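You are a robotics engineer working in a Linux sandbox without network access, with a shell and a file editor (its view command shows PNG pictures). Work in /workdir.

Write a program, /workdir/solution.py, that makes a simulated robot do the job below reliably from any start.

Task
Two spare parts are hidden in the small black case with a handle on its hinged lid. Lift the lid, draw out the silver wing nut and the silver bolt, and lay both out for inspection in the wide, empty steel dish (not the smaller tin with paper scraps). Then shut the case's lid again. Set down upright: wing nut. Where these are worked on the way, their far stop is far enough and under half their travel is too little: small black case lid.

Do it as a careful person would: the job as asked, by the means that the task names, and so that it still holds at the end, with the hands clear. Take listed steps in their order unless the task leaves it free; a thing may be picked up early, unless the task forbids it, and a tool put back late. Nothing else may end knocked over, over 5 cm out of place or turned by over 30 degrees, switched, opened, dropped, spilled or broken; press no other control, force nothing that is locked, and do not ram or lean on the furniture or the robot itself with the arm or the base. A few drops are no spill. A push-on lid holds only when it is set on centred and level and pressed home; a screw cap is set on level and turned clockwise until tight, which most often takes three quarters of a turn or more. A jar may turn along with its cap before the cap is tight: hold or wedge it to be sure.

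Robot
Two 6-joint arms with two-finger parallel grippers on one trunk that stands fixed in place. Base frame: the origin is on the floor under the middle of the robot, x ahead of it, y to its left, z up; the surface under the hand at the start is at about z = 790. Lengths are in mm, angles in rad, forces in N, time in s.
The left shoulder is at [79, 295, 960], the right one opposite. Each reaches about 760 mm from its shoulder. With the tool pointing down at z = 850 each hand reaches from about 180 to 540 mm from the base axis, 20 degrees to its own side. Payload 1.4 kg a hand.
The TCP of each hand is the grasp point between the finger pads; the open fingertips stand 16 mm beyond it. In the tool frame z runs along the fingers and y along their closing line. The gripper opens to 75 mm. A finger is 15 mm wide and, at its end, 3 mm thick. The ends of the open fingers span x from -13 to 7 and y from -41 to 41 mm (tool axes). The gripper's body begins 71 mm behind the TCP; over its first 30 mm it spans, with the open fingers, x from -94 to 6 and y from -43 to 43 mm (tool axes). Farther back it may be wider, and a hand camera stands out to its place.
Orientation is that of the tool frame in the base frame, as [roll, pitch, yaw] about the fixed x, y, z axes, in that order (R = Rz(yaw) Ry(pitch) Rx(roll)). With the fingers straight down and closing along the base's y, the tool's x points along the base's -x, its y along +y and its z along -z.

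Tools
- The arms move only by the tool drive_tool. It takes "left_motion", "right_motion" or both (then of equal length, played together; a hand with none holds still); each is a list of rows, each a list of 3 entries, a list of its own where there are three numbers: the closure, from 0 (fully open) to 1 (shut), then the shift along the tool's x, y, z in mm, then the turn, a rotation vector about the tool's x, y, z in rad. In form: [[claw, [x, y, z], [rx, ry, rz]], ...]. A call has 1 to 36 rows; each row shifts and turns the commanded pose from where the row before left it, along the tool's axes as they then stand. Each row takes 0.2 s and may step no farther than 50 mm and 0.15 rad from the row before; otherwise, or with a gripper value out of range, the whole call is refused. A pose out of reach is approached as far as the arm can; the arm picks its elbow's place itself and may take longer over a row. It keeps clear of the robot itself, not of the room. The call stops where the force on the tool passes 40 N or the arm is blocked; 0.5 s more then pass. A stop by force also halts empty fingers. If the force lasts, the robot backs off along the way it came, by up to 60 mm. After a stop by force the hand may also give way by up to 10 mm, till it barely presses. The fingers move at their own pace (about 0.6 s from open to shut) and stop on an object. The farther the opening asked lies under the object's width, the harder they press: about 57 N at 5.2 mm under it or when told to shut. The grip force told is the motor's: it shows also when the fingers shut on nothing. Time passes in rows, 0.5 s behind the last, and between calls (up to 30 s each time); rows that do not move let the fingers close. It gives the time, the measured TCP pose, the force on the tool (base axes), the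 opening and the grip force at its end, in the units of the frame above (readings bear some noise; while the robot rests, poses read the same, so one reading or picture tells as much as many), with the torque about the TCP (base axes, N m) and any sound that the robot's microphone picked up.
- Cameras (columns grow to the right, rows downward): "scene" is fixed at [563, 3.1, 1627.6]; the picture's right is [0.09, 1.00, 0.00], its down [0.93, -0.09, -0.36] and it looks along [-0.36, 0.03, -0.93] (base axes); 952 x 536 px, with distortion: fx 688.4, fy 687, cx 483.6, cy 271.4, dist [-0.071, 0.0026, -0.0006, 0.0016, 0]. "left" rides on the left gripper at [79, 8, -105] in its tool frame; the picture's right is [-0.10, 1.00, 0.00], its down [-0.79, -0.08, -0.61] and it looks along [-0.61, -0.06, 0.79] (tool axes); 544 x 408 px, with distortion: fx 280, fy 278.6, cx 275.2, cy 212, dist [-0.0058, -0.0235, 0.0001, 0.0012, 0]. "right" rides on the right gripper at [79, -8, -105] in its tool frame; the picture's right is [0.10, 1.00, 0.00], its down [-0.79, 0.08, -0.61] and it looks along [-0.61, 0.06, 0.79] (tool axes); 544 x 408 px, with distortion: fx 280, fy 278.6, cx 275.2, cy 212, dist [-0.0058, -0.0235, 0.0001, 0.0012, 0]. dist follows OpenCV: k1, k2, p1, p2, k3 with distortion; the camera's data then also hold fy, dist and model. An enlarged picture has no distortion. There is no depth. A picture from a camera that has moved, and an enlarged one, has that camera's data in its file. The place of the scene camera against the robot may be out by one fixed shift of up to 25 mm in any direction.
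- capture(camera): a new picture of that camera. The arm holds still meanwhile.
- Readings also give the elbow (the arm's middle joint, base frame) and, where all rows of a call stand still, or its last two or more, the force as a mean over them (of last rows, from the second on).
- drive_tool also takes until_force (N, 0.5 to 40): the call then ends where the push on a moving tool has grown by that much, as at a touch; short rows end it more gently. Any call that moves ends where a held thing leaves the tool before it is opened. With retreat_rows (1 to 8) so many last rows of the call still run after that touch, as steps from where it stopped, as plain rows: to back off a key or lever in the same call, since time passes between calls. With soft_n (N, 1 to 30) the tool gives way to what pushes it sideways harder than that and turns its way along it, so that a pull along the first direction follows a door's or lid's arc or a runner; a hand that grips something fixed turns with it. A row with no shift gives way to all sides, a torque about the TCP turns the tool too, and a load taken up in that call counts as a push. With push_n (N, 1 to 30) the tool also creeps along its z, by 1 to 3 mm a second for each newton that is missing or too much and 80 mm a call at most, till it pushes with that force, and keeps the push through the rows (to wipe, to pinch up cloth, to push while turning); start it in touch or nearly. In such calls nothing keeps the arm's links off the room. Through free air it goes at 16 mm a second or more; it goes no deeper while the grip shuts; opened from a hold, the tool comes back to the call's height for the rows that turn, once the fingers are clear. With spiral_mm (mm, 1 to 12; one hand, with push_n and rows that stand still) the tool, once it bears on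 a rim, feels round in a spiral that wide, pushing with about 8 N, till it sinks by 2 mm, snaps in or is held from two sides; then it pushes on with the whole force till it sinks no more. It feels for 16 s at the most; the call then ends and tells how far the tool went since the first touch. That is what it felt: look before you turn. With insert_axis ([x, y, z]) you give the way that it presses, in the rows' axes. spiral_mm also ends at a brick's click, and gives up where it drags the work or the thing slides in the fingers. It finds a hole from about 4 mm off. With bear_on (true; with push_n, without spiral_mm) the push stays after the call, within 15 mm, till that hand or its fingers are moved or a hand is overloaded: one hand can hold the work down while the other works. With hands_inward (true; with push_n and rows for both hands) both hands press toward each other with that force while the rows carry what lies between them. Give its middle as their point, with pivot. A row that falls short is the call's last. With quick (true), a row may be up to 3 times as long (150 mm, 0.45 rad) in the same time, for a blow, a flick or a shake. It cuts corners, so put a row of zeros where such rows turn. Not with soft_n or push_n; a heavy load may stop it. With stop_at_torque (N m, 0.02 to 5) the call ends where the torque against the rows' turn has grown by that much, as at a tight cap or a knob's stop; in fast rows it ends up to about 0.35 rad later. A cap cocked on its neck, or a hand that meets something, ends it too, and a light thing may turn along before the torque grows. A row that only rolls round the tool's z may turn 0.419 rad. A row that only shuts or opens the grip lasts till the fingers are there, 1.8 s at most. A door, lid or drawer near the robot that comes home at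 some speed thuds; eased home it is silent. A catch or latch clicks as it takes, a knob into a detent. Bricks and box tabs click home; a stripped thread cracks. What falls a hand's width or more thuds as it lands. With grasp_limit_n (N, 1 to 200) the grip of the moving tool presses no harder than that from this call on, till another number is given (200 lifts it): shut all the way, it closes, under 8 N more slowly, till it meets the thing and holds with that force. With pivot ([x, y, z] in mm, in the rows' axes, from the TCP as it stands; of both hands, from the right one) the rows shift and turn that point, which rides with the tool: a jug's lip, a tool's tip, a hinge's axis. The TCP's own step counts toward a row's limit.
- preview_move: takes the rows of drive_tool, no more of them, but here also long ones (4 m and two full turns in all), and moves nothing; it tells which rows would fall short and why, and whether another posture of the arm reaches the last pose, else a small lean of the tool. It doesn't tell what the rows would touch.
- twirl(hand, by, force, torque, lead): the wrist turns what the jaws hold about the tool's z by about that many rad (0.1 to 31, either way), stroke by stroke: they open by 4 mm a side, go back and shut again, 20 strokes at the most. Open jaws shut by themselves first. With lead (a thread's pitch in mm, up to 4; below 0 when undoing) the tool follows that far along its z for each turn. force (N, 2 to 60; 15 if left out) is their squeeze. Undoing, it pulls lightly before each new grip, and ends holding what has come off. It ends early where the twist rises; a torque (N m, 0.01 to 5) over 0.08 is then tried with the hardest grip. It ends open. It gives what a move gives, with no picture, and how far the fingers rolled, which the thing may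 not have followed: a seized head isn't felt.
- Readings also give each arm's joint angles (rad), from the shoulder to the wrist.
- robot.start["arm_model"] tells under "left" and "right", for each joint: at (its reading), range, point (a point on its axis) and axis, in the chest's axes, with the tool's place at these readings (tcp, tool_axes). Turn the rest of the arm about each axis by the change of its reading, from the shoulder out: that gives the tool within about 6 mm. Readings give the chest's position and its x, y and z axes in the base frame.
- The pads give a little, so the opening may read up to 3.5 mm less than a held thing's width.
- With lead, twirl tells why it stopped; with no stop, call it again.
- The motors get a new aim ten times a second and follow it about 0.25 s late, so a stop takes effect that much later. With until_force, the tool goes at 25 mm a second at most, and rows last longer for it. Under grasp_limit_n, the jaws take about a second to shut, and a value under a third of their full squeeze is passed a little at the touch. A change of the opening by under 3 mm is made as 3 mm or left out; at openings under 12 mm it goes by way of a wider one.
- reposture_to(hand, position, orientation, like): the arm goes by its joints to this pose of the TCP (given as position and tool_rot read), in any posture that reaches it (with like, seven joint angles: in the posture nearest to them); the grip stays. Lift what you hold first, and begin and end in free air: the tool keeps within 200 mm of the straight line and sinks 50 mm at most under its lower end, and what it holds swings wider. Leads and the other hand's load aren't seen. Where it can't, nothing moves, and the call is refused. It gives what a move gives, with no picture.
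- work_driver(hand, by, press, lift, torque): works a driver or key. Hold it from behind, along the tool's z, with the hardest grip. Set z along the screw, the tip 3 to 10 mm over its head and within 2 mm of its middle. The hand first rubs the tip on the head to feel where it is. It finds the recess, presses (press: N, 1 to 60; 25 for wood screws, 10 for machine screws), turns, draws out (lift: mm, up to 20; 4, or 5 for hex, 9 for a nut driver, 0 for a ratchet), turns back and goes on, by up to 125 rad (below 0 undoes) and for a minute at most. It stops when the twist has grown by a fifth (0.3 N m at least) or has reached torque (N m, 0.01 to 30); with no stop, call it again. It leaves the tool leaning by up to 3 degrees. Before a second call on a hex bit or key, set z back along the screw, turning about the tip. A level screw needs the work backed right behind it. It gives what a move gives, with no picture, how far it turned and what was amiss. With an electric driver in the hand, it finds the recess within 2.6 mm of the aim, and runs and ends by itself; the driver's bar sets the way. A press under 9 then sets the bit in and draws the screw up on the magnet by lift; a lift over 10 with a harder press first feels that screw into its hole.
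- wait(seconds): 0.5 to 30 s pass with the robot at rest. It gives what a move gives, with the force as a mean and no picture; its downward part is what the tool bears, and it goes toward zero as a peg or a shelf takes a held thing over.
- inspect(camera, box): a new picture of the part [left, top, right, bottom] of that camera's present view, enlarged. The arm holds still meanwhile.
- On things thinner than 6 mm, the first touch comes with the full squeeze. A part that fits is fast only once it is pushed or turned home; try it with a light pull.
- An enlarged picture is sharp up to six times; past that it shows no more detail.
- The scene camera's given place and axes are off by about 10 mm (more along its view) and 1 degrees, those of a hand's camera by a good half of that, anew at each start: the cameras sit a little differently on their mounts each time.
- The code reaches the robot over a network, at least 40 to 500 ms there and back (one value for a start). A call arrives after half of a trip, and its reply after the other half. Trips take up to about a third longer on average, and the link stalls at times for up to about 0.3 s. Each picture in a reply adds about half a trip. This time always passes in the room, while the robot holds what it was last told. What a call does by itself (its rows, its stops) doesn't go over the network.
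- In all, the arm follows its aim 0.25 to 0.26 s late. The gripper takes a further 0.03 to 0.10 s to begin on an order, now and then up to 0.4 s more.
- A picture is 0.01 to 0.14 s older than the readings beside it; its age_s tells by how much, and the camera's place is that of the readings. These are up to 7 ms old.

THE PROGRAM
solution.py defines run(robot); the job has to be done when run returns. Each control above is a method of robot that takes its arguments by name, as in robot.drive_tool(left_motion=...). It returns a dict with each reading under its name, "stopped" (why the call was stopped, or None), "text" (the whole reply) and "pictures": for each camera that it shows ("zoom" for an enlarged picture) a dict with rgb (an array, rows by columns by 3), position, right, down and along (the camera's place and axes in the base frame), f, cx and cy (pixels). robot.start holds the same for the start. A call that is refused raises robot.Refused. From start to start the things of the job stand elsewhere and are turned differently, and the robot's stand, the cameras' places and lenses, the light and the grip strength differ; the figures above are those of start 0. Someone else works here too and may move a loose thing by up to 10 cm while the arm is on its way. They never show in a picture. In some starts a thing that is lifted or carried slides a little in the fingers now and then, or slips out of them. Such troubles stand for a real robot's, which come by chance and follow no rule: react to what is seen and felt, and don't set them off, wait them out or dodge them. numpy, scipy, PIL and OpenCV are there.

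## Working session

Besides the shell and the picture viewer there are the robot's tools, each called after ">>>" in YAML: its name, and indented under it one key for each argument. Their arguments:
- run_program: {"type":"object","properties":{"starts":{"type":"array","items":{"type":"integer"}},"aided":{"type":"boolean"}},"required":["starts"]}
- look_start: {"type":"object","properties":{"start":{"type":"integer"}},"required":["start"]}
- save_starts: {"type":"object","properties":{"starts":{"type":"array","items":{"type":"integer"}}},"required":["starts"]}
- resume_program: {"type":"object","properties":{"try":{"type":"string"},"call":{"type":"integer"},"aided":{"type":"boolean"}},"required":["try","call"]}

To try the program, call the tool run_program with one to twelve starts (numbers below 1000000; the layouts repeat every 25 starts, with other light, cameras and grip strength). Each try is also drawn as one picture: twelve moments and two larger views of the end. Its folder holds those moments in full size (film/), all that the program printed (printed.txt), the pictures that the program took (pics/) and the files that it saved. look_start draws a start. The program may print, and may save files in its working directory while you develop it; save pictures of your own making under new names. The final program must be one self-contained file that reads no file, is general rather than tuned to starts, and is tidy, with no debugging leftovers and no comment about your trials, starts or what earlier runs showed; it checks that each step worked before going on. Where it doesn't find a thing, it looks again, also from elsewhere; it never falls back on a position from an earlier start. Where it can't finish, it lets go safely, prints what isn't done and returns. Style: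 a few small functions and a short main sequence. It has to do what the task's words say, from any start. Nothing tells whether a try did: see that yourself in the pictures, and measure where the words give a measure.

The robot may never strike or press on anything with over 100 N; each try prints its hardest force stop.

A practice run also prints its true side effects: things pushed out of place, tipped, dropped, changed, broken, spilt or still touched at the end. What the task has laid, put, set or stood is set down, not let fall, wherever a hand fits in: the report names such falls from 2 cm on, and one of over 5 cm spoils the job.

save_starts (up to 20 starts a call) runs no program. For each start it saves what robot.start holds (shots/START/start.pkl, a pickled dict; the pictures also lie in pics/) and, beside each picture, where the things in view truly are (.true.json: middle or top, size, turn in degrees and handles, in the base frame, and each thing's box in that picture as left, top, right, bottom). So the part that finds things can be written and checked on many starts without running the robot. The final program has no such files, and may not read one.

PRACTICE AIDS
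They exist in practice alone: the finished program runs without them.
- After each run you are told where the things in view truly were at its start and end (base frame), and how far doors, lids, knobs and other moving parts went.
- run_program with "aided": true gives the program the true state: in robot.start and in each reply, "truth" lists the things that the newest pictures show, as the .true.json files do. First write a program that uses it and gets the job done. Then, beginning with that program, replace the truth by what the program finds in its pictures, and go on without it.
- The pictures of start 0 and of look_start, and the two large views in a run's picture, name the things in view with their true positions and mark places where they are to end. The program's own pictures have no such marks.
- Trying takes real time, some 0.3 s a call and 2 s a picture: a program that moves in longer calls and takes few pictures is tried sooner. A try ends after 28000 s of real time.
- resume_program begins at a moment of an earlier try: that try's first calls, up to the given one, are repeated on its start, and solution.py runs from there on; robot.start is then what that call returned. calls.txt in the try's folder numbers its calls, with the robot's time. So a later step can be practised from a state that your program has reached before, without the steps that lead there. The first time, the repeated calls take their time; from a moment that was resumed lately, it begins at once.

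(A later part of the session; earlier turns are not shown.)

>>> run_program:
  starts: [0,25,3]
  aided: true

```text
start 0: the program ran to its end; ended at 452 s after 261 calls; force stops 0; side effects: none; picture: runs/030_start0/film.png
truly, at the start (base frame, mm): small black case lid middle [401.0, 100.0, 835.0], turned to -0.0 degrees (shut 0.0, open 100.0); screw dish top [397.0, -94.0, 804.0], turned -150.0 degrees; steel parts dish middle [397.0, -94.0, 811.0], turned -150.0 degrees; small black case middle [400.0, 100.0, 808.0], turned -90.0 degrees; short white plate middle [565.0, 330.0, 795.0], turned 1.0 degrees; batch card middle [565.0, 40.0, 791.0], turned -87.0 degrees; liner paper wad middle [560.0, -241.0, 801.0]; scrap tin middle [580.0, -250.0, 820.0], turned -90.0 degrees; liner paper wad middle [578.0, -270.0, 803.0]; rubber stamp middle [710.0, 80.0, 829.0], turned -90.0 degrees
truly, at the end (base frame, mm): small black case lid middle [439.0, 93.0, 835.0], turned to -0.0 degrees (shut 0.0, open 100.0); wing nut middle [376.0, -78.0, 814.0], turned -58.0 degrees; screw dish top [397.0, -94.0, 804.0], turned -150.0 degrees; bolt middle [377.0, -121.0, 813.0], turned -39.0 degrees; small black case middle [439.0, 93.0, 808.0], turned -84.0 degrees; batch card middle [565.0, 40.0, 791.0], turned -87.0 degrees; steel parts dish middle [397.0, -94.0, 811.0], turned -150.0 degrees; short white plate middle [565.0, 330.0, 795.0], turned 1.0 degrees; rubber stamp middle [710.0, 80.0, 829.0], turned -90.0 degrees; ink pad middle [710.0, -20.0, 798.0], turned -90.0 degrees; tampon bundle middle [764.0, 184.0, 849.0], turned 50.0 degrees; copper lid middle [790.0, 190.0, 928.0], turned -78.0 degrees; clear jar middle [790.0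, 190.0, 861.0], turned -78.0 degrees; tampon bundle middle [798.0, 215.0, 849.0], turned -20.0 degrees; tampon bundle middle [808.0, 170.0, 849.0], turned -90.0 degrees; liner paper wad middle [560.0, -241.0, 801.0]
truly, parts that move: small black case lid turns from 0 (shut) to 100 (open) degrees: -0 at the start, -0 to 100 on the way, -0 at the end; start button slides from 0 (shut) to 5 (open) mm: -0 at the start, -0 to -0 on the way, -0 at the end
   [call 137 heard: thud]
   [call 178 heard: thud]
   [call 204 heard: thud]
DROP (-6, 6, -45): the case is not where it was [0. 0.] | (3, 3, -57): open [ 5. -1.] lid 80, shut [1. 0.] | (-6, 6, -57): open [3. 0.] lid 80, shut [0. 0.] | (-6, -6, -45): open [12. -7.] lid 76, shut [1. 0.] | (3, 3, -45): open [9. 1.] lid 76, shut [2. 1.]
cpu 49

start 25: the program ran to its end; ended at 453 s after 253 calls; force stops 0; side effects: none; picture: runs/030_start25/film.png
truly, at the start (base frame, mm): small black case lid middle [400.0, 100.0, 835.0], turned to -0.0 degrees (shut 0.0, open 100.0); screw dish top [397.0, -94.0, 804.0], turned -150.0 degrees; steel parts dish middle [397.0, -94.0, 811.0], turned -150.0 degrees; small black case middle [400.0, 100.0, 808.0], turned -90.0 degrees; short white plate middle [565.0, 330.0, 795.0], turned 1.0 degrees; batch card middle [565.0, 40.0, 791.0], turned -87.0 degrees; scrap tin middle [580.0, -250.0, 820.0], turned -90.0 degrees
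truly, at the end (base frame, mm): small black case lid middle [422.0, 100.0, 835.0], turned to -0.0 degrees (shut 0.0, open 100.0); wing nut middle [375.0, -75.0, 814.0], turned -59.0 degrees; screw dish top [397.0, -94.0, 804.0], turned -150.0 degrees; bolt middle [376.0, -120.0, 813.0], turned -40.0 degrees; small black case middle [421.0, 100.0, 808.0], turned -84.0 degrees; batch card middle [565.0, 40.0, 791.0], turned -87.0 degrees; steel parts dish middle [397.0, -94.0, 811.0], turned -150.0 degrees; short white plate middle [565.0, 330.0, 795.0], turned 1.0 degrees; rubber stamp middle [710.0, 80.0, 829.0], turned -90.0 degrees; ink pad middle [710.0, -20.0, 798.0], turned -90.0 degrees; tampon bundle middle [764.0, 184.0, 849.0], turned 50.0 degrees; copper lid middle [790.0, 190.0, 928.0], turned -78.0 degrees; clear jar middle [790.0, 190.0, 861.0], turned -78.0 degrees; tampon bundle middle [798.0, 215.0, 849.0], turned -20.0 degrees; tampon bundle middle [808.0, 170.0, 849.0], turned -90.0 degrees; scrap tin middle [580.0, -250.0, 820.0], turned -90.0 degrees
truly, parts that move: small black case lid turns from 0 (shut) to 100 (open) degrees: -0 at the start, -0 to 100 on the way, -0 at the end; start button slides from 0 (shut) to 5 (open) mm: -0 at the start, -0 to -0 on the way, -0 at the end
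Trouble: the case is not where it was.
Trouble: the wing nut is not where it was.
Trouble: the wing nut is not where it was.
   [call 161 heard: thud]
   [call 222 heard: thud]
DROP (-6, 6, -45): the case is not where it was [0. 0.] | (3, 3, -57): the case is not where it was [0. 0.] | (-6, 6, -57): the case is not where it was [0. 0.] | (-6, -6, -45): open [11. -1.] lid 76, shut [2. 0.] | (3, 3, -45): open [5. 1.] lid 79, shut [1. 0.]
cpu 66

start 3: the program ran to its end; ended at 374 s after 274 calls; force stops 0; side effects: none; picture: runs/030_start3/film.png
truly, at the start (base frame, mm): small black case lid middle [451.0, 100.0, 835.0], turned to -0.0 degrees (shut 0.0, open 100.0); screw dish top [415.0, -115.0, 804.0], turned 88.0 degrees; steel parts dish middle [415.0, -115.0, 811.0], turned 88.0 degrees; small black case middle [450.0, 100.0, 808.0], turned -90.0 degrees; short white plate middle [615.0, 330.0, 795.0], turned 1.0 degrees; batch card middle [615.0, 40.0, 791.0], turned -87.0 degrees; liner paper wad middle [610.0, -241.0, 801.0]; scrap tin middle [630.0, -250.0, 820.0], turned -90.0 degrees
truly, at the end (base frame, mm): small black case lid middle [486.0, 97.0, 835.0], turned to -0.0 degrees (shut 0.0, open 100.0); wing nut middle [409.0, -98.0, 814.0], turned -36.0 degrees; screw dish top [415.0, -115.0, 804.0], turned 88.0 degrees; bolt middle [394.0, -130.0, 813.0], turned -39.0 degrees; small black case middle [486.0, 97.0, 808.0], turned -82.0 degrees; batch card middle [615.0, 40.0, 791.0], turned -87.0 degrees; steel parts dish middle [415.0, -115.0, 811.0], turned 88.0 degrees; short white plate middle [615.0, 330.0, 795.0], turned 1.0 degrees; rubber stamp middle [760.0, 80.0, 829.0], turned -90.0 degrees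; ink pad middle [760.0, -20.0, 798.0], turned -90.0 degrees; tampon bundle middle [814.0, 184.0, 849.0], turned 50.0 degrees; copper lid middle [840.0, 190.0, 928.0], turned -78.0 degrees; clear jar middle [840.0, 190.0, 861.0], turned -78.0 degrees; tampon bundle middle [848.0, 215.0, 849.0], turned -20.0 degrees; tampon bundle middle [858.0, 170.0, 849.0], turned -90.0 degrees; liner paper wad middle [610.0, -241.0, 801.0]
truly, parts that move: small black case lid turns from 0 (shut) to 100 (open) degrees: -0 at the start, -0 to 100 on the way, -0 at the end; start button slides from 0 (shut) to 5 (open) mm: -0 at the start, -0 to -0 on the way, -0 at the end
   [call 126 heard: thud]
   [call 158 heard: thud]
   [call 236 heard: thud]
DROP (-6, 6, -45): open [2. 0.] lid 81, shut [0. 0.] | (3, 3, -57): open [ 3. -1.] lid 80, shut [2. 0.] | (-6, 6, -57): open [ 1. -1.] lid 81, shut [2. 1.] | (-6, -6, -45): open [ 6. -2.] lid 80, shut [4. 0.] | (3, 3, -45): open [5. 0.] lid 85, shut [2. 0.]
cpu 47
```

```bash
cd /workdir && ls && wc -l src/*.py && cat dev/build.sh && ls runs | tail -20
```

```text
dev
pics
runs
shots
solution.py
src
src_old3
src_old4
src_old5
start0
  170 src/arm.py
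  108 src/case.py
   68 src/dish.py
   42 src/fingers.py
   13 src/head.py
  508 src/job.py
   72 src/motion.py
  114 src/parts.py
  231 src/plan.py
   30 src/table.py
  170 src/vision.py
 1526 total
#!/bin/bash
# build.sh [probe]: with no argument the final file; 'spy' the final file with recording
cd /workdir
parts=""; for f in head motion vision fingers arm case dish table parts plan job; do [ -f src/$f.py ] && parts="$parts src/$f.py"; done
python3 - "$1" $parts <<'PY'
import sys
s="\n\n\n".join(open(f).read().strip("\n") for f in sys.argv[2:])+"\n"
if sys.argv[1]: s+=open('dev/hook.py').read()+''.join(open('dev/%s.py'%n).read() for n in sys.argv[1].split(','))
open('solution.py','w').write(s); compile(s,'solution.py','exec'); print(len(s.splitlines()),'lines')
PY
027_start36
027_start37
027_start7
028_start33
028_start38
028_start39
028_start50
028_start53
028_start54
028_start56
028_start57
028_start58
028_start7
029_start33
029_start60
029_start61
029_start62
030_start0
030_start25
030_start3
```

```bash
cd /workdir && cat src/head.py src/motion.py src/vision.py src/fingers.py src/arm.py
```

```text
from collections import namedtuple
from contextlib import suppress
from functools import lru_cache, partial
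from itertools import product

import cv2
import numpy as np
from numpy.linalg import inv
from scipy.ndimage import gaussian_filter1d
from scipy.spatial.transform import Rotation as Rot

TABLE = 790.0
OPEN = 75.0
# ---------------------------------------------------------------- poses

DOWN = np.diag([-1.0, 1.0, -1.0])


def turn(axis, degrees):
    """Pose that turns about one axis."""
    return pose(rotation=Rot.from_euler(axis, degrees, degrees=True).as_matrix())


def pose(position=(0, 0, 0), rotation=np.eye(3)):
    T = np.eye(4)
    T[:3, :3], T[:3, 3] = rotation, position
    return T


def shift(x=0.0, y=0.0, z=0.0):
    return pose((x, y, z))


def twist(v):
    """Pose from a shift and a rotation vector."""
    return pose(v[:3], Rot.from_rotvec(v[3:6]).as_matrix())


def apply(T, points):
    """Points moved by a pose, or by each of several poses."""
    offset = T[:3, 3] if T.ndim == 2 else T[..., None, :3, 3]
    return np.asarray(points, float) @ np.swapaxes(T[..., :3, :3], -1, -2) + offset


def rotvec(R):
    return cv2.Rodrigues(np.ascontiguousarray(R))[0].ravel()


def heading(T):
    """Degrees by which a frame's x axis is turned about the vertical."""
    return float(np.degrees(np.arctan2(T[1, 0], T[0, 0])))


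def apart(A, B):
    """Distance between two poses, with a radian counted as 100 mm."""
    return np.linalg.norm(A[:3, 3] - B[:3, 3]) + 100 * np.linalg.norm(rotvec(A[:3, :3].T @ B[:3, :3]))


def level(T, z):
    """A frame set upright at a height."""
    return shift(T[0, 3], T[1, 3], z) @ turn("z", heading(T))


def tool_at(position, yaw=0.0, pitch=0.0):
    """Tool pointing down, turned by yaw about z, then leaned by pitch about y."""
    return pose(position) @ turn("y", pitch) @ turn("z", yaw) @ pose(rotation=DOWN)


def above(tool, height):
    """A tool pose raised along the plane of its finger pads."""
    up = np.array([0, 0, 1]) - tool[2, 1] * tool[:3, 1]
    return shift(*height * up / up[2]) @ tool


def between(A, B, step=30.0, angle=0.12):
    """Evenly spaced poses from behind A up to B."""
    way, spin = B[:3, 3] - A[:3, 3], Rot.from_matrix(A[:3, :3].T @ B[:3, :3]).as_rotvec()
    n = int(max(1, np.ceil(np.linalg.norm(way) / step), np.ceil(np.linalg.norm(spin) / angle)))
    return [pose(A[:3, 3] + way * k / n, A[:3, :3] @ Rot.from_rotvec(spin * k / n).as_matrix())
            for k in range(1, n + 1)]


def through(poses, step=30.0):
    """The poses with evenly spaced ones between them."""
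    return [poses[0]] + [T for A, B in zip(poses, poses[1:]) for T in between(A, B, step)]
# ---------------------------------------------------------------- pictures

class View:
    """A picture freed of lens distortion, with its camera's pose in the base frame."""

    def __init__(self, picture, mount=np.eye(4)):
        axes = np.array([picture["right"], picture["down"], picture["along"]], float).T
        self.given = pose(picture["position"], Rot.from_matrix(axes).as_matrix())
        self.camera = self.given @ mount
        f = picture["f"]
        self.K = np.array([[f, 0, picture["cx"]], [0, picture.get("fy", f), picture["cy"]], [0, 0, 1]])
        rgb = np.asarray(picture["rgb"], np.float32)
        self.clear = np.ones(rgb.shape[:2], np.float32)
        if picture.get("dist") is not None:
            maps = cv2.initUndistortRectifyMap(self.K, np.array(picture["dist"], float), None, self.K,
                                               rgb.shape[1::-1], cv2.CV_32FC1)
            rgb = np.maximum(cv2.remap(rgb, *maps, cv2.INTER_CUBIC, borderMode=cv2.BORDER_REPLICATE), 0)
            self.clear = cv2.remap(self.clear, *maps, cv2.INTER_NEAREST)
        self.rgb, self.grey = rgb, rgb.mean(axis=2)
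        self.tool = None

    def project(self, points):
        local = (np.asarray(points, float) - self.camera[:3, 3]) @ self.camera[:3, :3]
        return local[..., :2] / np.maximum(local[..., 2:], 1.0) * self.K[[0, 1], [0, 1]] + self.K[:2, 2]

    def on_plane(self, pixels, frame, height=0.0):
        """Where the rays of these pixels meet a level plane of a frame, in that frame."""
        eye = inv(frame) @ self.camera
        flat = (np.asarray(pixels, float) - self.K[:2, 2]) / self.K[[0, 1], [0, 1]]
        rays = flat @ eye[:3, :2].T + eye[:3, 2]
        return eye[:3, 3] + rays * (height - eye[2, 3]) / rays[..., 2:]

    def scale(self, point):
        """Pixels per mm at a point, or at each of several."""
        return self.K[0, 0] / np.maximum((point - self.camera[:3, 3]) @ self.camera[:3, 2], 1.0)

    def hide(self, points, margin=2.0):
        """Mark what lies behind a convex body as not visible."""
        self.clear = self.clear * (1 - self.cover(points, margin))

    def cover(self, points, margin=0.0):
        mask = np.zeros(self.grey.shape, np.uint8)
        hull = cv2.convexHull(np.clip(self.project(points), -2e4, 2e4).astype(np.float32))
        hull = np.round(hull * 16).astype(np.int32)
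        cv2.fillConvexPoly(mask, hull, 1, shift=4)
        if margin:
            width = int(np.ceil(2 * margin * self.scale(np.mean(points, axis=0))))
            cv2.polylines(mask, [hull], True, 1, min(width, 200), shift=4)
        return mask

    def from_above(self, frame, xs, ys, height=0.0):
        """The picture laid onto a level plane of a frame: brightness and visibility, [x, y]."""
        grid = np.stack(np.broadcast_arrays(xs[:, None], ys[None], height), -1)
        pixels = self.project(apply(frame, grid))
        return sample(self.grey, pixels), sample(self.clear, pixels) > 0.99


def sample(image, pixels):
    """Image values at any pixel positions; zero outside."""
    flat = np.clip(np.reshape(pixels, (-1, 2)), -9, 9999).astype(np.float32)
    rows = np.pad(flat, ((0, 1024 - len(flat) % 1024), (0, 0))).reshape(-1, 1024, 2)
    values = cv2.remap(image, rows, None, cv2.INTER_LINEAR).reshape((-1,) + image.shape[2:])
    return values[:len(flat)].reshape(np.shape(pixels)[:-1] + image.shape[2:])


def along_line(view, points, gap):
    """Points every few pixels along a line in space, with the line's normals in the picture."""
    pixels = view.project(points)
    run = np.r_[0, np.cumsum(np.linalg.norm(np.diff(pixels, axis=0), axis=1) + 1e-9)]
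    at = np.arange(gap / 2, min(run[-1], 2e4), gap)
    k = np.searchsorted(run, at) - 1
    scale = view.scale(points)
    behind, ahead = (at - run[k]) * scale[k + 1], (run[k + 1] - at) * scale[k]
    share = (behind / (behind + ahead))[:, None]
    way = (pixels[k + 1] - pixels[k]) / (run[k + 1] - run[k])[:, None]
    return points[k] * (1 - share) + points[k + 1] * share, way[:, ::-1] * [1, -1]


def outline(view, points, gap=4.0):
    """Points on the outline of a convex body, with outward normals in the picture."""
    order = cv2.convexHull(view.project(points).astype(np.float32), returnPoints=False).ravel()
    return along_line(view, points[np.r_[order, order[0]]], gap)


def find_steps(view, pixels, normals, reach):
    """How far along each normal the picture steps from dark to light, and how clear the step is."""
    steps = np.arange(-reach - 2, reach + 2.01, 0.5)
    lines = pixels[:, None] + steps[:, None] * normals[:, None]
    side = normals[:, None, ::-1] * [1, -1]
    profile = sum(sample(view.grey, lines + k * side) for k in (-1, 0, 1)) / 3
    rise = gaussian_filter1d(profile, 1.6, axis=1, order=1, mode="nearest")
    rise *= sample(view.clear, lines) > 0.99
    merit = rise / (np.roll(profile, 4, axis=1) + 60) * np.exp(-0.5 * (steps / (reach + 1)) ** 2)
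    row = np.arange(len(pixels))
    k = 4 + merit[:, 4:-4].argmax(axis=1)
    for _ in range(2):
        k += (rise[row, k + 1] > rise[row, k]).astype(int) - (rise[row, k - 1] > rise[row, k])
    a, b, c = rise[row, k - 1], rise[row, k], rise[row, k + 1]
    peak = np.clip(0.5 * (a - c) / np.minimum(a - 2 * b + c, -1e-6), -1, 1)
    return steps[k] + 0.5 * peak, np.clip(b / 4 - 0.3, 0, 1) * (np.minimum(a, c) > 0)


def fit_edges(view, edges, spread, reaches, finder=find_steps):
    """Fit a model to the edges of a picture.

    edges(v) gives, for the model's parameters v, a function from parameters to points in space
    and those points' normals in the picture; spread says how far each parameter may stray.
    Returns the parameters and the share of the points that lie on an edge.
    """
    spread = np.array(spread, float)
    v, share = np.zeros(len(spread)), 0.0
    for reach in reaches:
        points, normals = edges(v)
        pixels = view.project(points(v))
        seen = sample(view.clear, pixels) > 0.99
        if seen.sum() < 20:
            return v, 0.0
        offset, weight = finder(view, pixels, normals, reach)
        J = np.stack([((view.project(points(v + d)) - pixels) * normals).sum(1) / 0.01
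                      for d in np.diag(0.01 * spread)], axis=1)
        step = np.zeros(len(v))
        for loose in (reach, reach / 2, reach / 4, reach / 4, reach / 6, reach / 6):
            w = seen * weight / (1 + ((offset - J @ step) / loose) ** 2) ** 2 / (0.5 + reach / 4) ** 2
            step = np.linalg.solve(J.T @ (J * w[:, None]) + np.eye(len(v)), J.T @ (w * offset) - v / spread)
        v = v + step * spread
        share = np.mean((np.abs(offset - J @ step) < 1.0)[seen] & (weight[seen] > 0))
    return v, share


def edge_field(view, blur, spread, faint=0.03, detail=None):
    """Direction of the picture's edges, whichever side is lighter, as (cos, sin) of twice the normal's angle.

    With `detail`, only what is finer than that many pixels counts.
    """
    smooth = cv2.GaussianBlur(np.log(view.grey + 20), (0, 0), max(blur, 0.6))
    if detail:
        smooth -= cv2.GaussianBlur(smooth, (0, 0), max(detail, 0.8))
    gy, gx = np.array(np.gradient(smooth)) * max(blur, 0.6) * 2.5 * view.clear
    tensor = cv2.GaussianBlur(np.dstack([gx * gx - gy * gy, 2 * gx * gy, gx * gx + gy * gy]), (0, 0), spread)
    return (tensor[..., :2] / (tensor[..., 2:] + (2 * faint) ** 2) * view.clear[..., None]).astype(np.float32)


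def agreement(field, pixels, normals):
    """For each point, 1 on an edge with this normal, -1 on one across it, 0 on a plain surface."""
    doubled = np.stack([normals[:, 0] ** 2 - normals[:, 1] ** 2, 2 * normals[:, 0] * normals[:, 1]], -1)
    return (sample(field, pixels) * doubled.astype(np.float32)).sum(-1)


def climb(score, v, steps, rounds=12):
    """Parameters near v with a higher score; score takes rows of parameters."""
    v, steps = np.array(v, float), np.array(steps, float)
    ways = np.mgrid[(slice(-1, 2),) * len(v)].reshape(len(v), -1).T
    for _ in range(rounds):
        scores = score(v + ways * steps)
        best = scores.argmax()
        v = v + ways[best] * steps
        steps *= 0.9 if ways[best].any() else 0.5
    return v, scores[best]


def twists(rows):
    """Poses from rows of shifts and rotation vectors."""
    T = np.tile(np.eye(4), (len(rows), 1, 1))
    T[:, :3, :3], T[:, :3, 3] = Rot.from_rotvec(rows[:, 3:6]).as_matrix(), rows[:, :3]
    return T


def circle(radius, z, count=48):
    a = np.linspace(0, 2 * np.pi, count + 1)
    return np.c_[radius * np.cos(a), radius * np.sin(a), np.full(count + 1, z)]
# ---------------------------------------------------------------- the hand in its own picture

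# A finger's outline as its camera sees it: x, y outward from the pad, z (tool frame).
FINGER = np.array([[6.5, 21.2, -44.5], [6.5, 7.8, -12.5], [6.5, 2.5, 16], [6.5, 0.2, 16], [-3.5, 0.2, 16],
                   [-8.5, 0.2, 12.5], [-17.4, 0.3, 1.2], [-29.5, 1, -11.2], [-40.7, 1.8, -24.5]])
TIP = 16.0


def finger(opening, side, points=FINGER):
    return (points + [0, opening / 2, 0]) * [1, side, 1]


def hide_hand(view, opening):
    root = np.r_[FINGER[:2], FINGER[6:], [[6.5, 0, -60], [6.5, 30, -64], [-70, 0, -60], [-70, 28, -60]]]
    for side in (-1, 1):
        view.hide(apply(view.tool, finger(opening, side, FINGER[1:7])), 1.5)
        view.hide(apply(view.tool, finger(opening, side, root)), 1.5)
    view.hide(apply(view.tool, [[x, y, z] for x in (-20, 15) for y in (-70, 70) for z in (-90, -64)]))


def step_score(view, pixels, normals, gap):
    """Evidence for an outline: how much of it is lighter just outside than just inside."""
    light, dark = (sample(view.grey, pixels + k * gap * normals) for k in (1, -1))
    seen = np.minimum(*(sample(view.clear, pixels + k * gap * normals) for k in (1, -1))) > 0.99
    step = np.clip(np.log((light + 10) / (dark + 10)) / 0.7, -1, 1)
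    return ((step - 0.25) * seen).sum(-1)


def fit_mount(view, opening):
    """The hand camera's true pose in the tool frame, from the outline of the fingers."""
    lines = [along_line(view, apply(view.tool, finger(opening, side)[::-side]), 3.0) for side in (-1, 1)]
    points, normals = (np.vstack(part) for part in zip(*lines))
    local = apply(inv(view.camera), points)
    tries = np.mgrid[-14:15:2, -14:15:2, -20:21:4].reshape(3, -1).T
    pixels = view.project(apply(view.camera, local + tries[:, None]))
    first = shift(*tries[step_score(view, pixels, normals, 3).argmax()])

    def placed(v):
        return apply(view.camera @ twist(v) @ first, local)

    v, share = fit_edges(view, lambda v: (placed, normals), [6, 6, 6, 0.01, 0.01, 0.01], (6, 4, 2, 2))
    return inv(view.tool) @ view.camera @ inv(twist(v) @ first), share
# ---------------------------------------------------------------- arms

class Trouble(Exception):
    """A step did not work out."""


class Chain:
    """Kinematics of one arm, to keep every command inside the joints' ranges."""

    def __init__(self, start, side):
        model = start["arm_model"][side]
        chest = pose(start["chest position"], np.array(start["chest axes"]).T)
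        used = [i for i, (low, high) in enumerate(model["range"]) if high > low]
        axes = np.array(model["axis"])[used] @ chest[:3, :3].T
        self.axes = axes / np.linalg.norm(axes, axis=1)[:, None]
        self.points = apply(chest, model["point"])[used]
        self.zero = np.array(model["at"])[used]
        self.low, self.high = np.array(model["range"])[used].T
        self.tool = chest @ pose(model["tcp"], Rot.from_matrix(np.array(model["tool_axes"]).T).as_matrix())

    def forward(self, q):
        """Tool poses and Jacobians for rows of joint angles."""
        T, axes, points = np.tile(np.eye(4), (len(q), 1, 1)), [], []
        for axis, point, angles in zip(self.axes, self.points, (q - self.zero).T):
            axes.append(T[:, :3, :3] @ axis)
            points.append(T[:, :3, :3] @ point + T[:, :3, 3])
            R = Rot.from_rotvec(np.outer(angles, axis)).as_matrix()
            T[:, :3, 3] = points[-1] - T[:, :3, :3] @ R @ point
            T[:, :3, :3] = T[:, :3, :3] @ R
        T, axes = T @ self.tool, np.stack(axes, 1)
        return T, np.concatenate([np.cross(axes, T[:, None, :3, 3] - np.stack(points, 1)), 200 * axes], 2)

    def room(self, goals, bent=False):
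        """For each pose, the angle left to the nearest joint stop; negative where it is out of reach.

        With `bent`, an elbow near full stretch counts as being near a stop.
        """
        goals = np.reshape(goals, (-1, 4, 4))
        q = np.tile(self.zero, (len(goals), 1))
        for _ in range(16):
            T, J = self.forward(q)
            spin = Rot.from_matrix(goals[:, :3, :3] @ T[:, :3, :3].transpose(0, 2, 1)).as_rotvec()
            miss = np.c_[goals[:, :3, 3] - T[:, :3, 3], 200 * spin]
            step = np.linalg.solve(J @ J.transpose(0, 2, 1) + 25 * np.eye(6), J @ miss[..., None])[..., 0]
            q += step / np.maximum(1, 2 * np.abs(step).max(axis=1, keepdims=True))
        room = np.minimum(q - self.low, self.high - q).min(axis=1)
        if bent:
            room = np.minimum(room, 0.4 * (q[:, 2] - 0.55))
        return np.where(np.linalg.norm(miss, axis=1) < 1, room, -1.0)


class Arm:
    """One arm with its hand and hand camera."""

    def __init__(self, robot, side):
        self.robot, self.side, self.chain = robot, side, Chain(robot.start, side)
        self.offset, self.has_bearings = np.zeros(3), False
        self.note(robot.start)
        self.aim, self.asked = self.tool, OPEN
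        self.calibrate(robot.start["pictures"][side])

    def note(self, reply):
        rotation = Rot.from_euler("xyz", reply[self.side + "_tool_rot"]).as_matrix()
        self.tool = pose(reply[self.side + "_position"] + self.offset, rotation)
        self.opening = reply[self.side + "_opening"]

    def rebase(self, way):
        """Correct the arm's idea of where it is by a shift."""
        self.offset, self.has_bearings = self.offset + way, True
        self.tool, self.aim, self.chain.tool = (shift(*way) @ T for T in (self.tool, self.aim, self.chain.tool))
        self.chain.points += way

    def calibrate(self, picture):
        self.lens = View(picture)
        self.lens.tool = self.tool
        self.mount, share = fit_mount(self.lens, self.opening)
        return share

    def outward(self, point):
        """Level direction from the shoulder to a point."""
        way = point[:2] - self.chain.points[0][:2]
        return way / np.linalg.norm(way)

    def facing(self, point, lean=15.0):
        """Tool at a point with its wrist straight, leaning outward."""
        x, y = self.outward(point)
        return pose(point) @ turn("z", np.degrees(np.arctan2(y, x))) @ tool_at((0, 0, 0), 0, -lean)

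    def reaches(self, *poses, room=0.04):
        return self.chain.room(poses).min() > room

    def easiest(self, choices):
        """Which of several poses, or lists of poses, is the first that the arm reaches with ease, else the best."""
        return int(np.argmax([min(self.chain.room(poses, bent=True).min(), 0.12) for poses in choices]))

    def go(self, *poses, opening=None, step=35.0):
        """Move through these poses, by at most `step` mm a row."""
        path = through([self.aim, *(poses or [self.aim])], step)
        if poses and not self.reaches(*path[1:], room=min(0.01, self.chain.room(self.aim)[0] - 0.01)):
            raise Trouble(f"the {self.side} arm does not reach {path[-1][:3, 3].round()}")
        self.asked = self.asked if opening is None else opening
        steps = [inv(A) @ B for A, B in zip(path, path[1:])]
        rows = [[1 - self.asked / OPEN, D[:3, 3].tolist(), rotvec(D[:3, :3]).tolist()] for D in steps]
        for first in range(0, len(rows), 36):
            reply = self.robot.drive_tool(**{self.side + "_motion": rows[first:first + 36]})
            self.note(reply)
            if reply["stopped"]:
                self.aim = self.tool
                raise Trouble(f"the {self.side} arm was stopped: {reply['stopped']}")
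        self.aim = path[-1]

    def lag(self):
        """The shift that makes up for how far the tool trails its command."""
        return shift(*(self.aim[:3, 3] - self.tool[:3, 3]))

    def approach(self, *poses):
        """Go through poses that lie in a line, each time making up for the lag on the way so far."""
        self.go(poses[0], step=20)
        for T in poses[1:]:
            self.go(self.lag() @ T, step=12)

    def settle(self, goal, within=1.0):
        """Bring the tool's reading to a pose, but for its height, against the joints' friction."""
        for _ in range(5):
            self.go(self.lag() @ goal, step=12)
            miss = self.tool[:3, 3] - goal[:3, 3]
            if np.linalg.norm(miss * (1, 1, 0.3)) < within:
                return

    def sink(self, goal, heights):
        for height in heights:
            self.go(self.lag() @ above(goal, height), step=12)

    def touch_down(self, goal):
        """Lower the tool from just above a pose until it stops following; returns how far above the pose that is."""
        self.sink(goal, (18, 12))
        free = self.lag()[2, 3]
        for height in range(9, -31, -3):
            before, lag = self.tool[2, 3], self.lag()
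            lag[2, 3] = free
            self.go(lag @ above(goal, height))
            if before - self.tool[2, 3] < 0.8 and self.lag()[2, 3] < free - 3:
                return self.tool[2, 3] - goal[2, 3]
        raise Trouble("the hand felt no surface under it")

    def ease(self):
        """Take the push off a surface that has been touched; the joints' friction keeps the tool where it is."""
        self.go(above(self.aim, -self.lag()[2, 3] - 1))

    def fingertips(self):
        return apply(self.tool, np.vstack([finger(self.opening, side, FINGER[2:6]) for side in (-1, 1)]))

    def view(self, picture):
        view = View(picture)
        view.tool, view.camera = self.tool, self.tool @ self.mount
        hide_hand(view, self.opening)
        return view

    def look(self):
        return self.view(self.robot.capture(camera=self.side)["pictures"][self.side])

    def zoom(self, point, half):
        """An enlarged picture that reaches this many mm around a point."""
        self.lens.camera = self.tool @ self.mount
        (u, v), pixels = self.lens.project(point), max(36.0, half * self.lens.scale(point))
        rows, columns = self.lens.grey.shape
        pixels = min(pixels, rows / 2)
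        u, v = np.clip(u, pixels * 4 / 3, columns - pixels * 4 / 3), np.clip(v, pixels, rows - pixels)
        box = [int(u - pixels * 4 / 3), int(v - pixels), int(u + pixels * 4 / 3), int(v + pixels)]
        return self.view(self.robot.inspect(camera=self.side, box=box)["pictures"]["zoom"])
```

```bash
cd /workdir && cat src/case.py src/dish.py src/table.py src/parts.py
```

```text
# ---------------------------------------------------------------- the case

# Case frame: origin in the middle of its foot, x toward the hinge, z up.
HINGE = np.array([41.0, 0.0, 36.0])
HANDLE = np.array([0.0, 0.0, 78.0])
LID_EDGE = np.array([-41.0, 0.0, 41.0])
CASE_FLOOR = 4.0
CaseFit = namedtuple("CaseFit", "evidence share frame lid")


def rounded_block(half_x, half_y, low, high, corner, low_edge, high_edge):
    """Points on a block with rounded corners and edges."""
    points = []
    for z, edge, up in ((low, low_edge, 1), (high, high_edge, -1)):
        for b in np.linspace(0, np.pi / 2, 4):
            radius = corner - edge * (1 - np.sin(b))
            for a in np.radians(np.arange(7.5, 360, 15)):
                points.append([np.sign(np.cos(a)) * (half_x - corner) + radius * np.cos(a),
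                               np.sign(np.sin(a)) * (half_y - corner) + radius * np.sin(a),
                               z + up * edge * (1 - np.cos(b))])
    return np.array(points)


def block(xs, ys, zs):
    return np.array([[x, y, z] for x in xs for y in ys for z in zs], float)


BASE = rounded_block(40.1, 69.8, 0, 35, 5, 2, 0)
LID = rounded_block(40.7, 70.6, 36.6, 47.6, 4.8, 2.8, 3.5)
BARS = [block((-4, 4), ys, zs) for ys, zs in (((-40, 40), (72, 82)), ((-40, -30), (46, 80)), ((30, 40), (46, 80)))]


def lid_frame(angle):
    return shift(*HINGE) @ turn("y", angle) @ shift(*-HINGE)


def case_outline(view, frame, angle):
    """Sharp outline points of base and lid, each in its own frame, and their normals in the picture."""
    lid = frame @ lid_frame(angle)
    in_front = apply(inv(lid), view.camera[:3, 3])[2] > 42
    handle = np.max([view.cover(apply(lid, bar)) for bar in BARS], axis=0) * in_front
    found = []
    for own, body, other in ((frame, BASE, view.cover(apply(lid, LID), 1)), (lid, LID, view.cover(apply(frame, BASE)))):
        points, normals = outline(view, apply(own, body), 3.0)
        free = sample((handle | other).astype(np.float32), view.project(points) + 1.5 * normals) < 0.01
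        points = apply(inv(own), points)
        in_gap = (angle > 20) & (np.hypot(*(points - HINGE)[:, ::2].T) < 9) & (np.abs(points[:, 1]) < 64)
        free &= (points[:, 2] > 12) & ~in_gap
        found.append((points[free], normals[free]))
    return found[0][0], found[1][0], np.vstack([found[0][1], found[1][1]])


def dark_area(view, frame, angle):
    """Pixels that are darker than the table inside the case's silhouette, less those that are not."""
    grey, seen = view.from_above(frame, *[np.arange(-160, 161, 8.0)] * 2)
    table = np.percentile(grey[seen], 70) if seen.any() else 255
    inside = view.cover(apply(frame, BASE)) | view.cover(apply(frame @ lid_frame(angle), LID))
    dark = np.clip((0.62 - view.grey / table) / 0.15, -1, 1)
    return (dark * inside * view.clear).sum()


def fit_case(view, frame, angles, search, yaws):
    """Pose of the case and angle of its lid near a guess, and the share of its outline that fits."""
    mm = view.scale(frame[:3, 3])
    moves = np.mgrid[-search:search + 1:4, -search:search + 1:4, 0:1].reshape(3, -1).T
    tries = []
    for angle, yaw in product(angles, yaws):
        turned = frame @ turn("z", yaw)
        base, lid, normals = case_outline(view, turned, angle)
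        points = np.vstack([base, apply(lid_frame(angle), lid)])[::3]
        score = step_score(view, view.project(apply(turned, points + moves[:, None])), normals[::3], max(3, 4 * mm))
        tries.append((score.max(), turned @ shift(*moves[score.argmax()]), angle))
    _, frame, angle = max(tries, key=lambda t: t[0])

    def edges(v):
        base, lid, normals = case_outline(view, frame @ twist(v), angle + v[6])
        return (lambda u: apply(frame @ twist(u), np.vstack([base, apply(lid_frame(angle + u[6]), lid)]))), normals

    reaches = [max(2, round(r * mm)) for r in (9, 7, 5, 3, 2, 1, 1)]
    v, share = fit_edges(view, edges, [9, 9, 7, 0.05, 0.05, 0.06, 5 if len(angles) > 1 else 0.3], reaches)
    frame, angle = frame @ twist(v), angle + v[6]
    base, lid, _ = case_outline(view, frame, angle)
    length = sample(view.clear, view.project(apply(frame, np.vstack([base, apply(lid_frame(angle), lid)])))).sum()
    return CaseFit((share - 0.6) * length + dark_area(view, frame, angle) / 150, share, frame, angle)


def read_case(view, frame, search=24, yaws=(0,), heights=range(-18, 19, 9), lids=([0], range(42, 96, 4), [100])):
    """The best fit of the case with its lid in one of several ranges: shut, ajar or at its stop."""
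    return max((fit_case(view, frame @ shift(z=height), angles, search, yaws)
                for height, angles in product(heights, lids)), key=lambda fit: fit.evidence)


def search_case(view):
    """The case anywhere on the table, or None."""
    xs, ys = np.arange(200, 700, 2.0), np.arange(-450, 500, 2.0)
    grey, seen = view.from_above(np.eye(4), xs, ys, TABLE + 40)
    dark = (seen & (grey < 0.55 * np.percentile(grey[seen], 65))).astype(np.uint8)
    dark = cv2.morphologyEx(cv2.morphologyEx(dark, cv2.MORPH_CLOSE, np.ones((5, 5))), cv2.MORPH_OPEN, np.ones((7, 7)))
    fits = []
    for blob in cv2.findContours(dark, cv2.RETR_EXTERNAL, cv2.CHAIN_APPROX_NONE)[0]:
        if 5000 < 4 * cv2.contourArea(blob) < 32000:
            (j, i), _, _ = cv2.minAreaRect(blob)
            guess = shift(xs[0] + 2 * i, ys[0] + 2 * j, TABLE)
            fit = max((fit_case(view, guess @ shift(z=height), [lid], 48, range(-48, 49, 8))
                       for height, lid in product((-20, 0, 20), (0, 66, 74, 82, 100))), key=lambda fit: fit.evidence)
            if fit.share > 0.85 and sample(view.clear, view.project(apply(fit.frame, BASE))).mean() > 0.9:
                fits.append(fit)
    return max(fits, key=lambda fit: fit.share, default=None)
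# ---------------------------------------------------------------- the dish

# Dish frame: origin in the middle of its foot, z up.
RIM_RADIUS, RIM_HEIGHT = 74.0, 41.0
FLOOR_RADIUS, DISH_FLOOR = 63.5, 14.0
DISH = np.vstack([circle(RIM_RADIUS, RIM_HEIGHT), circle(FLOOR_RADIUS, 0)])


def dish_lines(view, frame):
    """Visible points on the dish's rim and round its floor, in its own frame, and their normals in the picture."""
    gap = 5 * view.scale(frame[:3, 3])
    rim, floor = (along_line(view, apply(frame, circle(*c)), gap)
                  for c in ((RIM_RADIUS, RIM_HEIGHT), (FLOOR_RADIUS, DISH_FLOOR)))
    inside = np.linalg.norm(view.on_plane(view.project(floor[0]), frame, RIM_HEIGHT)[:, :2], axis=1) < RIM_RADIUS - 3
    return apply(inv(frame), np.vstack([rim[0], floor[0][inside]])), np.vstack([rim[1], floor[1][inside]])


def find_ridges(view, pixels, normals, reach):
    """How far along each normal the picture changes most, and how clearly."""
    steps = np.arange(-reach - 4, reach + 4.01, 0.5)
    lines = pixels[:, None] + steps[:, None] * normals[:, None]
    side = normals[:, None, ::-1] * [1, -1]
    profile = np.log(sum(sample(view.grey, lines + k * side) for k in (-1, 0, 1)) / 3 + 20)
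    change = np.abs(gaussian_filter1d(profile, 1.2, axis=1, order=1, mode="nearest")) * (sample(view.clear, lines) > 0.99)
    change = gaussian_filter1d(change, 3.0, axis=1, mode="nearest")
    k = 8 + (change * np.exp(-0.5 * (steps / (reach + 1)) ** 2))[:, 8:-8].argmax(axis=1)
    return steps[k], np.clip(change[np.arange(len(k)), k] / 0.02 - 0.3, 0, 1)


def fit_dish(view, frame, search=30.0, depth=6.0):
    """Pose of the dish near a guess, and the share of its lines that lie on edges."""
    mm = view.scale(frame[:3, 3])
    field = edge_field(view, 0.7 * mm, 2 * mm)
    for reach in (search, 12):
        points, normals = dish_lines(view, frame)
        moves = np.mgrid[-reach:reach + 1:3, -reach:reach + 1:3, -depth:depth + 1:depth].reshape(3, -1).T
        score = agreement(field, view.project(apply(frame, points + moves[:, None])), normals).sum(1)
        frame = frame @ shift(*moves[score.argmax()])

    def edges(v):
        points, normals = dish_lines(view, frame @ twist(np.r_[v, 0]))
        return (lambda u: apply(frame @ twist(np.r_[u, 0]), points)), normals

    reaches = [max(2, round(r * mm)) for r in (5, 4, 3, 2, 2)]
    v, _ = fit_edges(view, edges, [6, 6, depth, 0.04, 0.04], reaches, find_ridges)
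    frame = frame @ twist(np.r_[v, 0])
    points, normals = dish_lines(view, frame)
    pixels = view.project(apply(frame, points))
    seen = sample(view.clear, pixels) > 0.99
    hits = agreement(edge_field(view, 0.5 * mm, mm), pixels, normals)[seen] > 0.4
    return frame, hits.sum() / max(seen.sum(), 60)


def search_dish(view):
    """The dish anywhere on the table, or None."""
    middle = shift(420, 0, TABLE)
    mm = view.scale(middle[:3, 3])
    field = edge_field(view, 0.7 * mm, 3 * mm)
    points, normals = dish_lines(view, middle)
    spots = np.mgrid[-160:201:5, -400:401:5, 0:1].reshape(3, -1).T
    scores = agreement(field, view.project(apply(middle, points + spots[:, None])), normals).sum(1)
    fits = []
    for _ in range(4):
        best = spots[scores.argmax()]
        fits.append(fit_dish(view, middle @ shift(*best), 24, 25))
        scores[np.linalg.norm(spots - best, axis=1) < 60] = -np.inf
    frame, share = max(fits, key=lambda fit: fit[1])
    return frame if share > 0.7 else None
# ---------------------------------------------------------------- the table

GRID = np.mgrid[160:720:2, -520:520:2].transpose(1, 2, 0).astype(float)


def table_edges(view):
    """How steeply the brightness changes at each cell of the table; unseen cells count as edges."""
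    grey, seen = view.from_above(np.eye(4), GRID[:, 0, 0], GRID[0, :, 1], TABLE)
    return np.where(seen, np.hypot(*np.gradient(cv2.GaussianBlur(np.log(grey + 20), (0, 0), 1.0))), 1.0)


def free_spots(edges, case, dish):
    """Plain places on the table beside the case and the dish, no nearer to the robot than these stand."""
    room = 2 * cv2.distanceTransform((edges < 0.045).astype(np.uint8), cv2.DIST_L2, 5)
    (case_x, case_y), (dish_x, dish_y) = case[:2, 3], dish[:2, 3]
    low = min(case_x - 40, dish_x - FLOOR_RADIUS) + 25, min(dish_y, case_y - 190)
    high = max(case_x, dish_x) + 40, max(dish_y, case_y + 190)
    good = (room > 34) & ((GRID > low) & (GRID < high)).all(-1)
    return GRID[::10, ::10][good[::10, ::10]]


def new_things(before, edges):
    """Places on the table where edges have appeared, the clearest first."""
    fresh = np.clip(edges - cv2.dilate(before, np.ones((3, 3))) - 0.03, 0, 0.08) * (edges < 1)
    mass, places = cv2.GaussianBlur(fresh, (0, 0), 5), []
    while mass.max() > 0.002 and len(places) < 4:
        x, y = GRID[np.unravel_index(mass.argmax(), mass.shape)]
        mass[np.linalg.norm(GRID - (x, y), axis=-1) < 40] = 0
        places.append(shift(x, y, TABLE))
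    return places
# ---------------------------------------------------------------- the two parts

# Where the fingers shut on a lying part: at a point, closing along y after a turn by yaw, with their
# tips on the floor or `rise` mm above it. `slack` is how far they may miss the point along the pads,
# and `rest` is the way of lying that the part has once it is squeezed.
Hold = namedtuple("Hold", "point yaw rise width opening slack cost rest")


class Part:
    """A spare part: convex bodies and lines in its own frame, and the ways in which it can lie.

    The frame's origin is under its middle as it stands, x runs along its length and z up.
    """

    def __init__(self, name, bodies, faces, rests, holds, clear_match, thread=None):
        self.name, self.bodies, self.faces, self.points = name, bodies, faces, np.vstack(bodies)
        self.rests, self.holds, self.clear_match, self.thread = rests, holds, clear_match, thread
        self.radius = np.abs(self.points[:, 0]).max()

    def lines(self, view, frame):
        """Points on its visible edges, in its own frame, and their normals in the picture."""
        gap = 1.5 * view.scale(frame[:3, 3])
        hulls = [cv2.convexHull(view.project(apply(frame, body)).astype(np.float32)) for body in self.bodies]
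        found = []
        for body, hull in zip(self.bodies, hulls):
            points, normals = outline(view, apply(frame, body), gap)
            free = [all(cv2.pointPolygonTest(other, tuple(p), False) < 0 for other in hulls if other is not hull)
                    for p in view.project(points)]
            found.append((points[free], normals[free]))
        eye = apply(inv(frame), view.camera[:3, 3])
        for ring, facing in self.faces:
            if facing * eye[2] > 0.3 * np.linalg.norm(eye):
                found.append(along_line(view, apply(frame, ring), gap * 0.7))
        points, normals = (np.vstack(column) for column in zip(*found))
        return apply(inv(frame), points), normals


def wing(side):
    shape = [(6.6, 3.3), (13.8, 9), (17, 13), (18.4, 15.8), (18, 18), (15, 19), (12.5, 17.6), (5.3, 9.5)]
    return np.array([[side * x, y, z] for x, z in shape for y in (-1.3, 1.3)])


def lying_rod(radius, ends, corners):
    """A rod along x that lies, head and tip, on a level surface."""
    rod = np.vstack([circle(radius, end, corners)[:, [2, 0, 1]] for end in ends])
    return apply(shift(z=6.8) @ turn("y", -3.5), rod)


UPRIGHT, FLAT, WINGS_DOWN, ON_ONE_WING = range(4)
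BY_HUB_FACES = Hold((0, 0, 6), 0, 0, 13, 30, 3, 0, FLAT)
NUT = Part(
    "wing nut", bodies=[np.vstack([circle(7.7, 0, 20), circle(6, 9.3, 20)]), wing(1), wing(-1)],
    faces=[(circle(3.9, 9.3), 1), (circle(5.9, 9.3), 1), (circle(3.9, 0), -1), (circle(7.6, 0), -1)],
    rests=[np.eye(4)] + [shift(z=z) @ turn(axis, angle) @ shift(z=-5)
                         for z, axis, angle in ((6, "x", -90), (7.5, "x", -114), (9, "y", 50))],
    holds=[[Hold((0, 0, 5), 0, 0, 13, 30, 3.5, 0, UPRIGHT)]
           + [Hold((x, 0, 14), 0, 9, 2.6, 15, 4, 2, UPRIGHT) for x in (-14, 14)],
           [Hold((0, 10, 6), 90, 0, 38, 50, 2.5, 0, FLAT), BY_HUB_FACES._replace(cost=1)],
           [BY_HUB_FACES, Hold((0, 9.5, 3), 90, 0, 38, 50, 2.5, 6, WINGS_DOWN)],
           [Hold((-2, 0, 24), 0, 19, 2.6, 18, 5, 0, ON_ONE_WING)]],
    clear_match=0.47)
BOLT = Part(
    "bolt", bodies=[lying_rod(4.7, (-28.4, 21.6), 20), lying_rod(9.6, (21.6, 28.2), 6)], faces=[],
    rests=[np.eye(4)],
    holds=[[Hold((3, 0, 6), 0, 0, 10, 27, 9, 0, UPRIGHT), Hold((-10, 0, 6), 0, 0, 10, 27, 8, 1.2, UPRIGHT),
            Hold((0, 0, 6), 90, 0, 58, 72, 3.5, 2.5, UPRIGHT)]],
    clear_match=0.5, thread=apply(shift(z=6.8) @ turn("y", -3.5), [[x, 0, 0] for x in np.linspace(-26, 19, 24)]))


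def part_scores(view, fields, part, frame, moves):
    """How well a part matches the picture at a pose, after each of several moves in the base frame."""
    def match(field, points, normals):
        pixels = view.project(apply(moves @ frame, points))
        return agreement(field, pixels, normals).sum(-1) / np.maximum(sample(view.clear, pixels).sum(-1), 0.75 * len(points))

    score = match(fields[0], *part.lines(view, frame))
    if part.thread is None:
        return score
    line = view.project(apply(frame, part.thread))
    way = np.tile((line[-1] - line[0]) / np.linalg.norm(line[-1] - line[0]), (len(line), 1))
    return 0.62 * score + 0.38 * match(fields[1], part.thread, way)


def find_part(view, part, ground, reach, depth=2.0, rest=None):
    """The part's best match on a level surface around the origin of `ground`: pose, way of lying, score.

    With a way of lying given, `ground` is about where and how the part is expected.
    Else the rarer ways of lying need a better match.
    """
    mm = view.scale(ground[:3, 3])
    thread = edge_field(view, 0, mm, 0.02, detail=0.25 * mm)
    coarse, fine = ([edge_field(view, blur * mm, spread * mm), thread] for blur, spread in ((0.6, 1.0), (0.5, 0.3)))
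    grid = np.mgrid[-reach:reach + 1:2, -reach:reach + 1:2, 0:1].reshape(3, -1).T
    moves = twists(np.c_[grid @ ground[:3, :3].T, 0 * grid])
    ways = product(range(len(part.rests)), range(0, 360, 10)) if rest is None else product([rest], range(-24, 25, 8))
    doubt, tries = 0.02 * (rest is None), []
    for rest, yaw in ways:
        scores = part_scores(view, coarse, part, ground @ turn("z", yaw) @ part.rests[rest], moves)
        tries.append((scores.max() - doubt * rest, moves[scores.argmax()] @ ground @ turn("z", yaw), rest))
    fits = []
    for _, spot, rest in sorted(tries, key=lambda t: -t[0])[:10]:
        sight = spot[:3, 3] - view.camera[:3, 3]
        sight = inv(spot)[:3, :3] @ sight / abs(sight @ spot[:3, 2])

        def moved(rows):
            return spot @ twists(np.c_[rows[:, :2], 0 * rows[:, :3], rows[:, 2]] + np.outer(rows[:, 3], np.r_[sight, 0, 0, 0]))

        def score(rows):
            return part_scores(view, fine, part, spot @ part.rests[rest], moved(rows) @ inv(spot)) - 0.01 * (rows[:, 3] / depth) ** 2

        v, best = climb(score, np.zeros(4), [1, 1, 0.05, depth])
        fits.append((best - doubt * rest, moved(v[None])[0], rest))
    best, spot, rest = max(fits, key=lambda f: f[0])
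    return spot, rest, best
```

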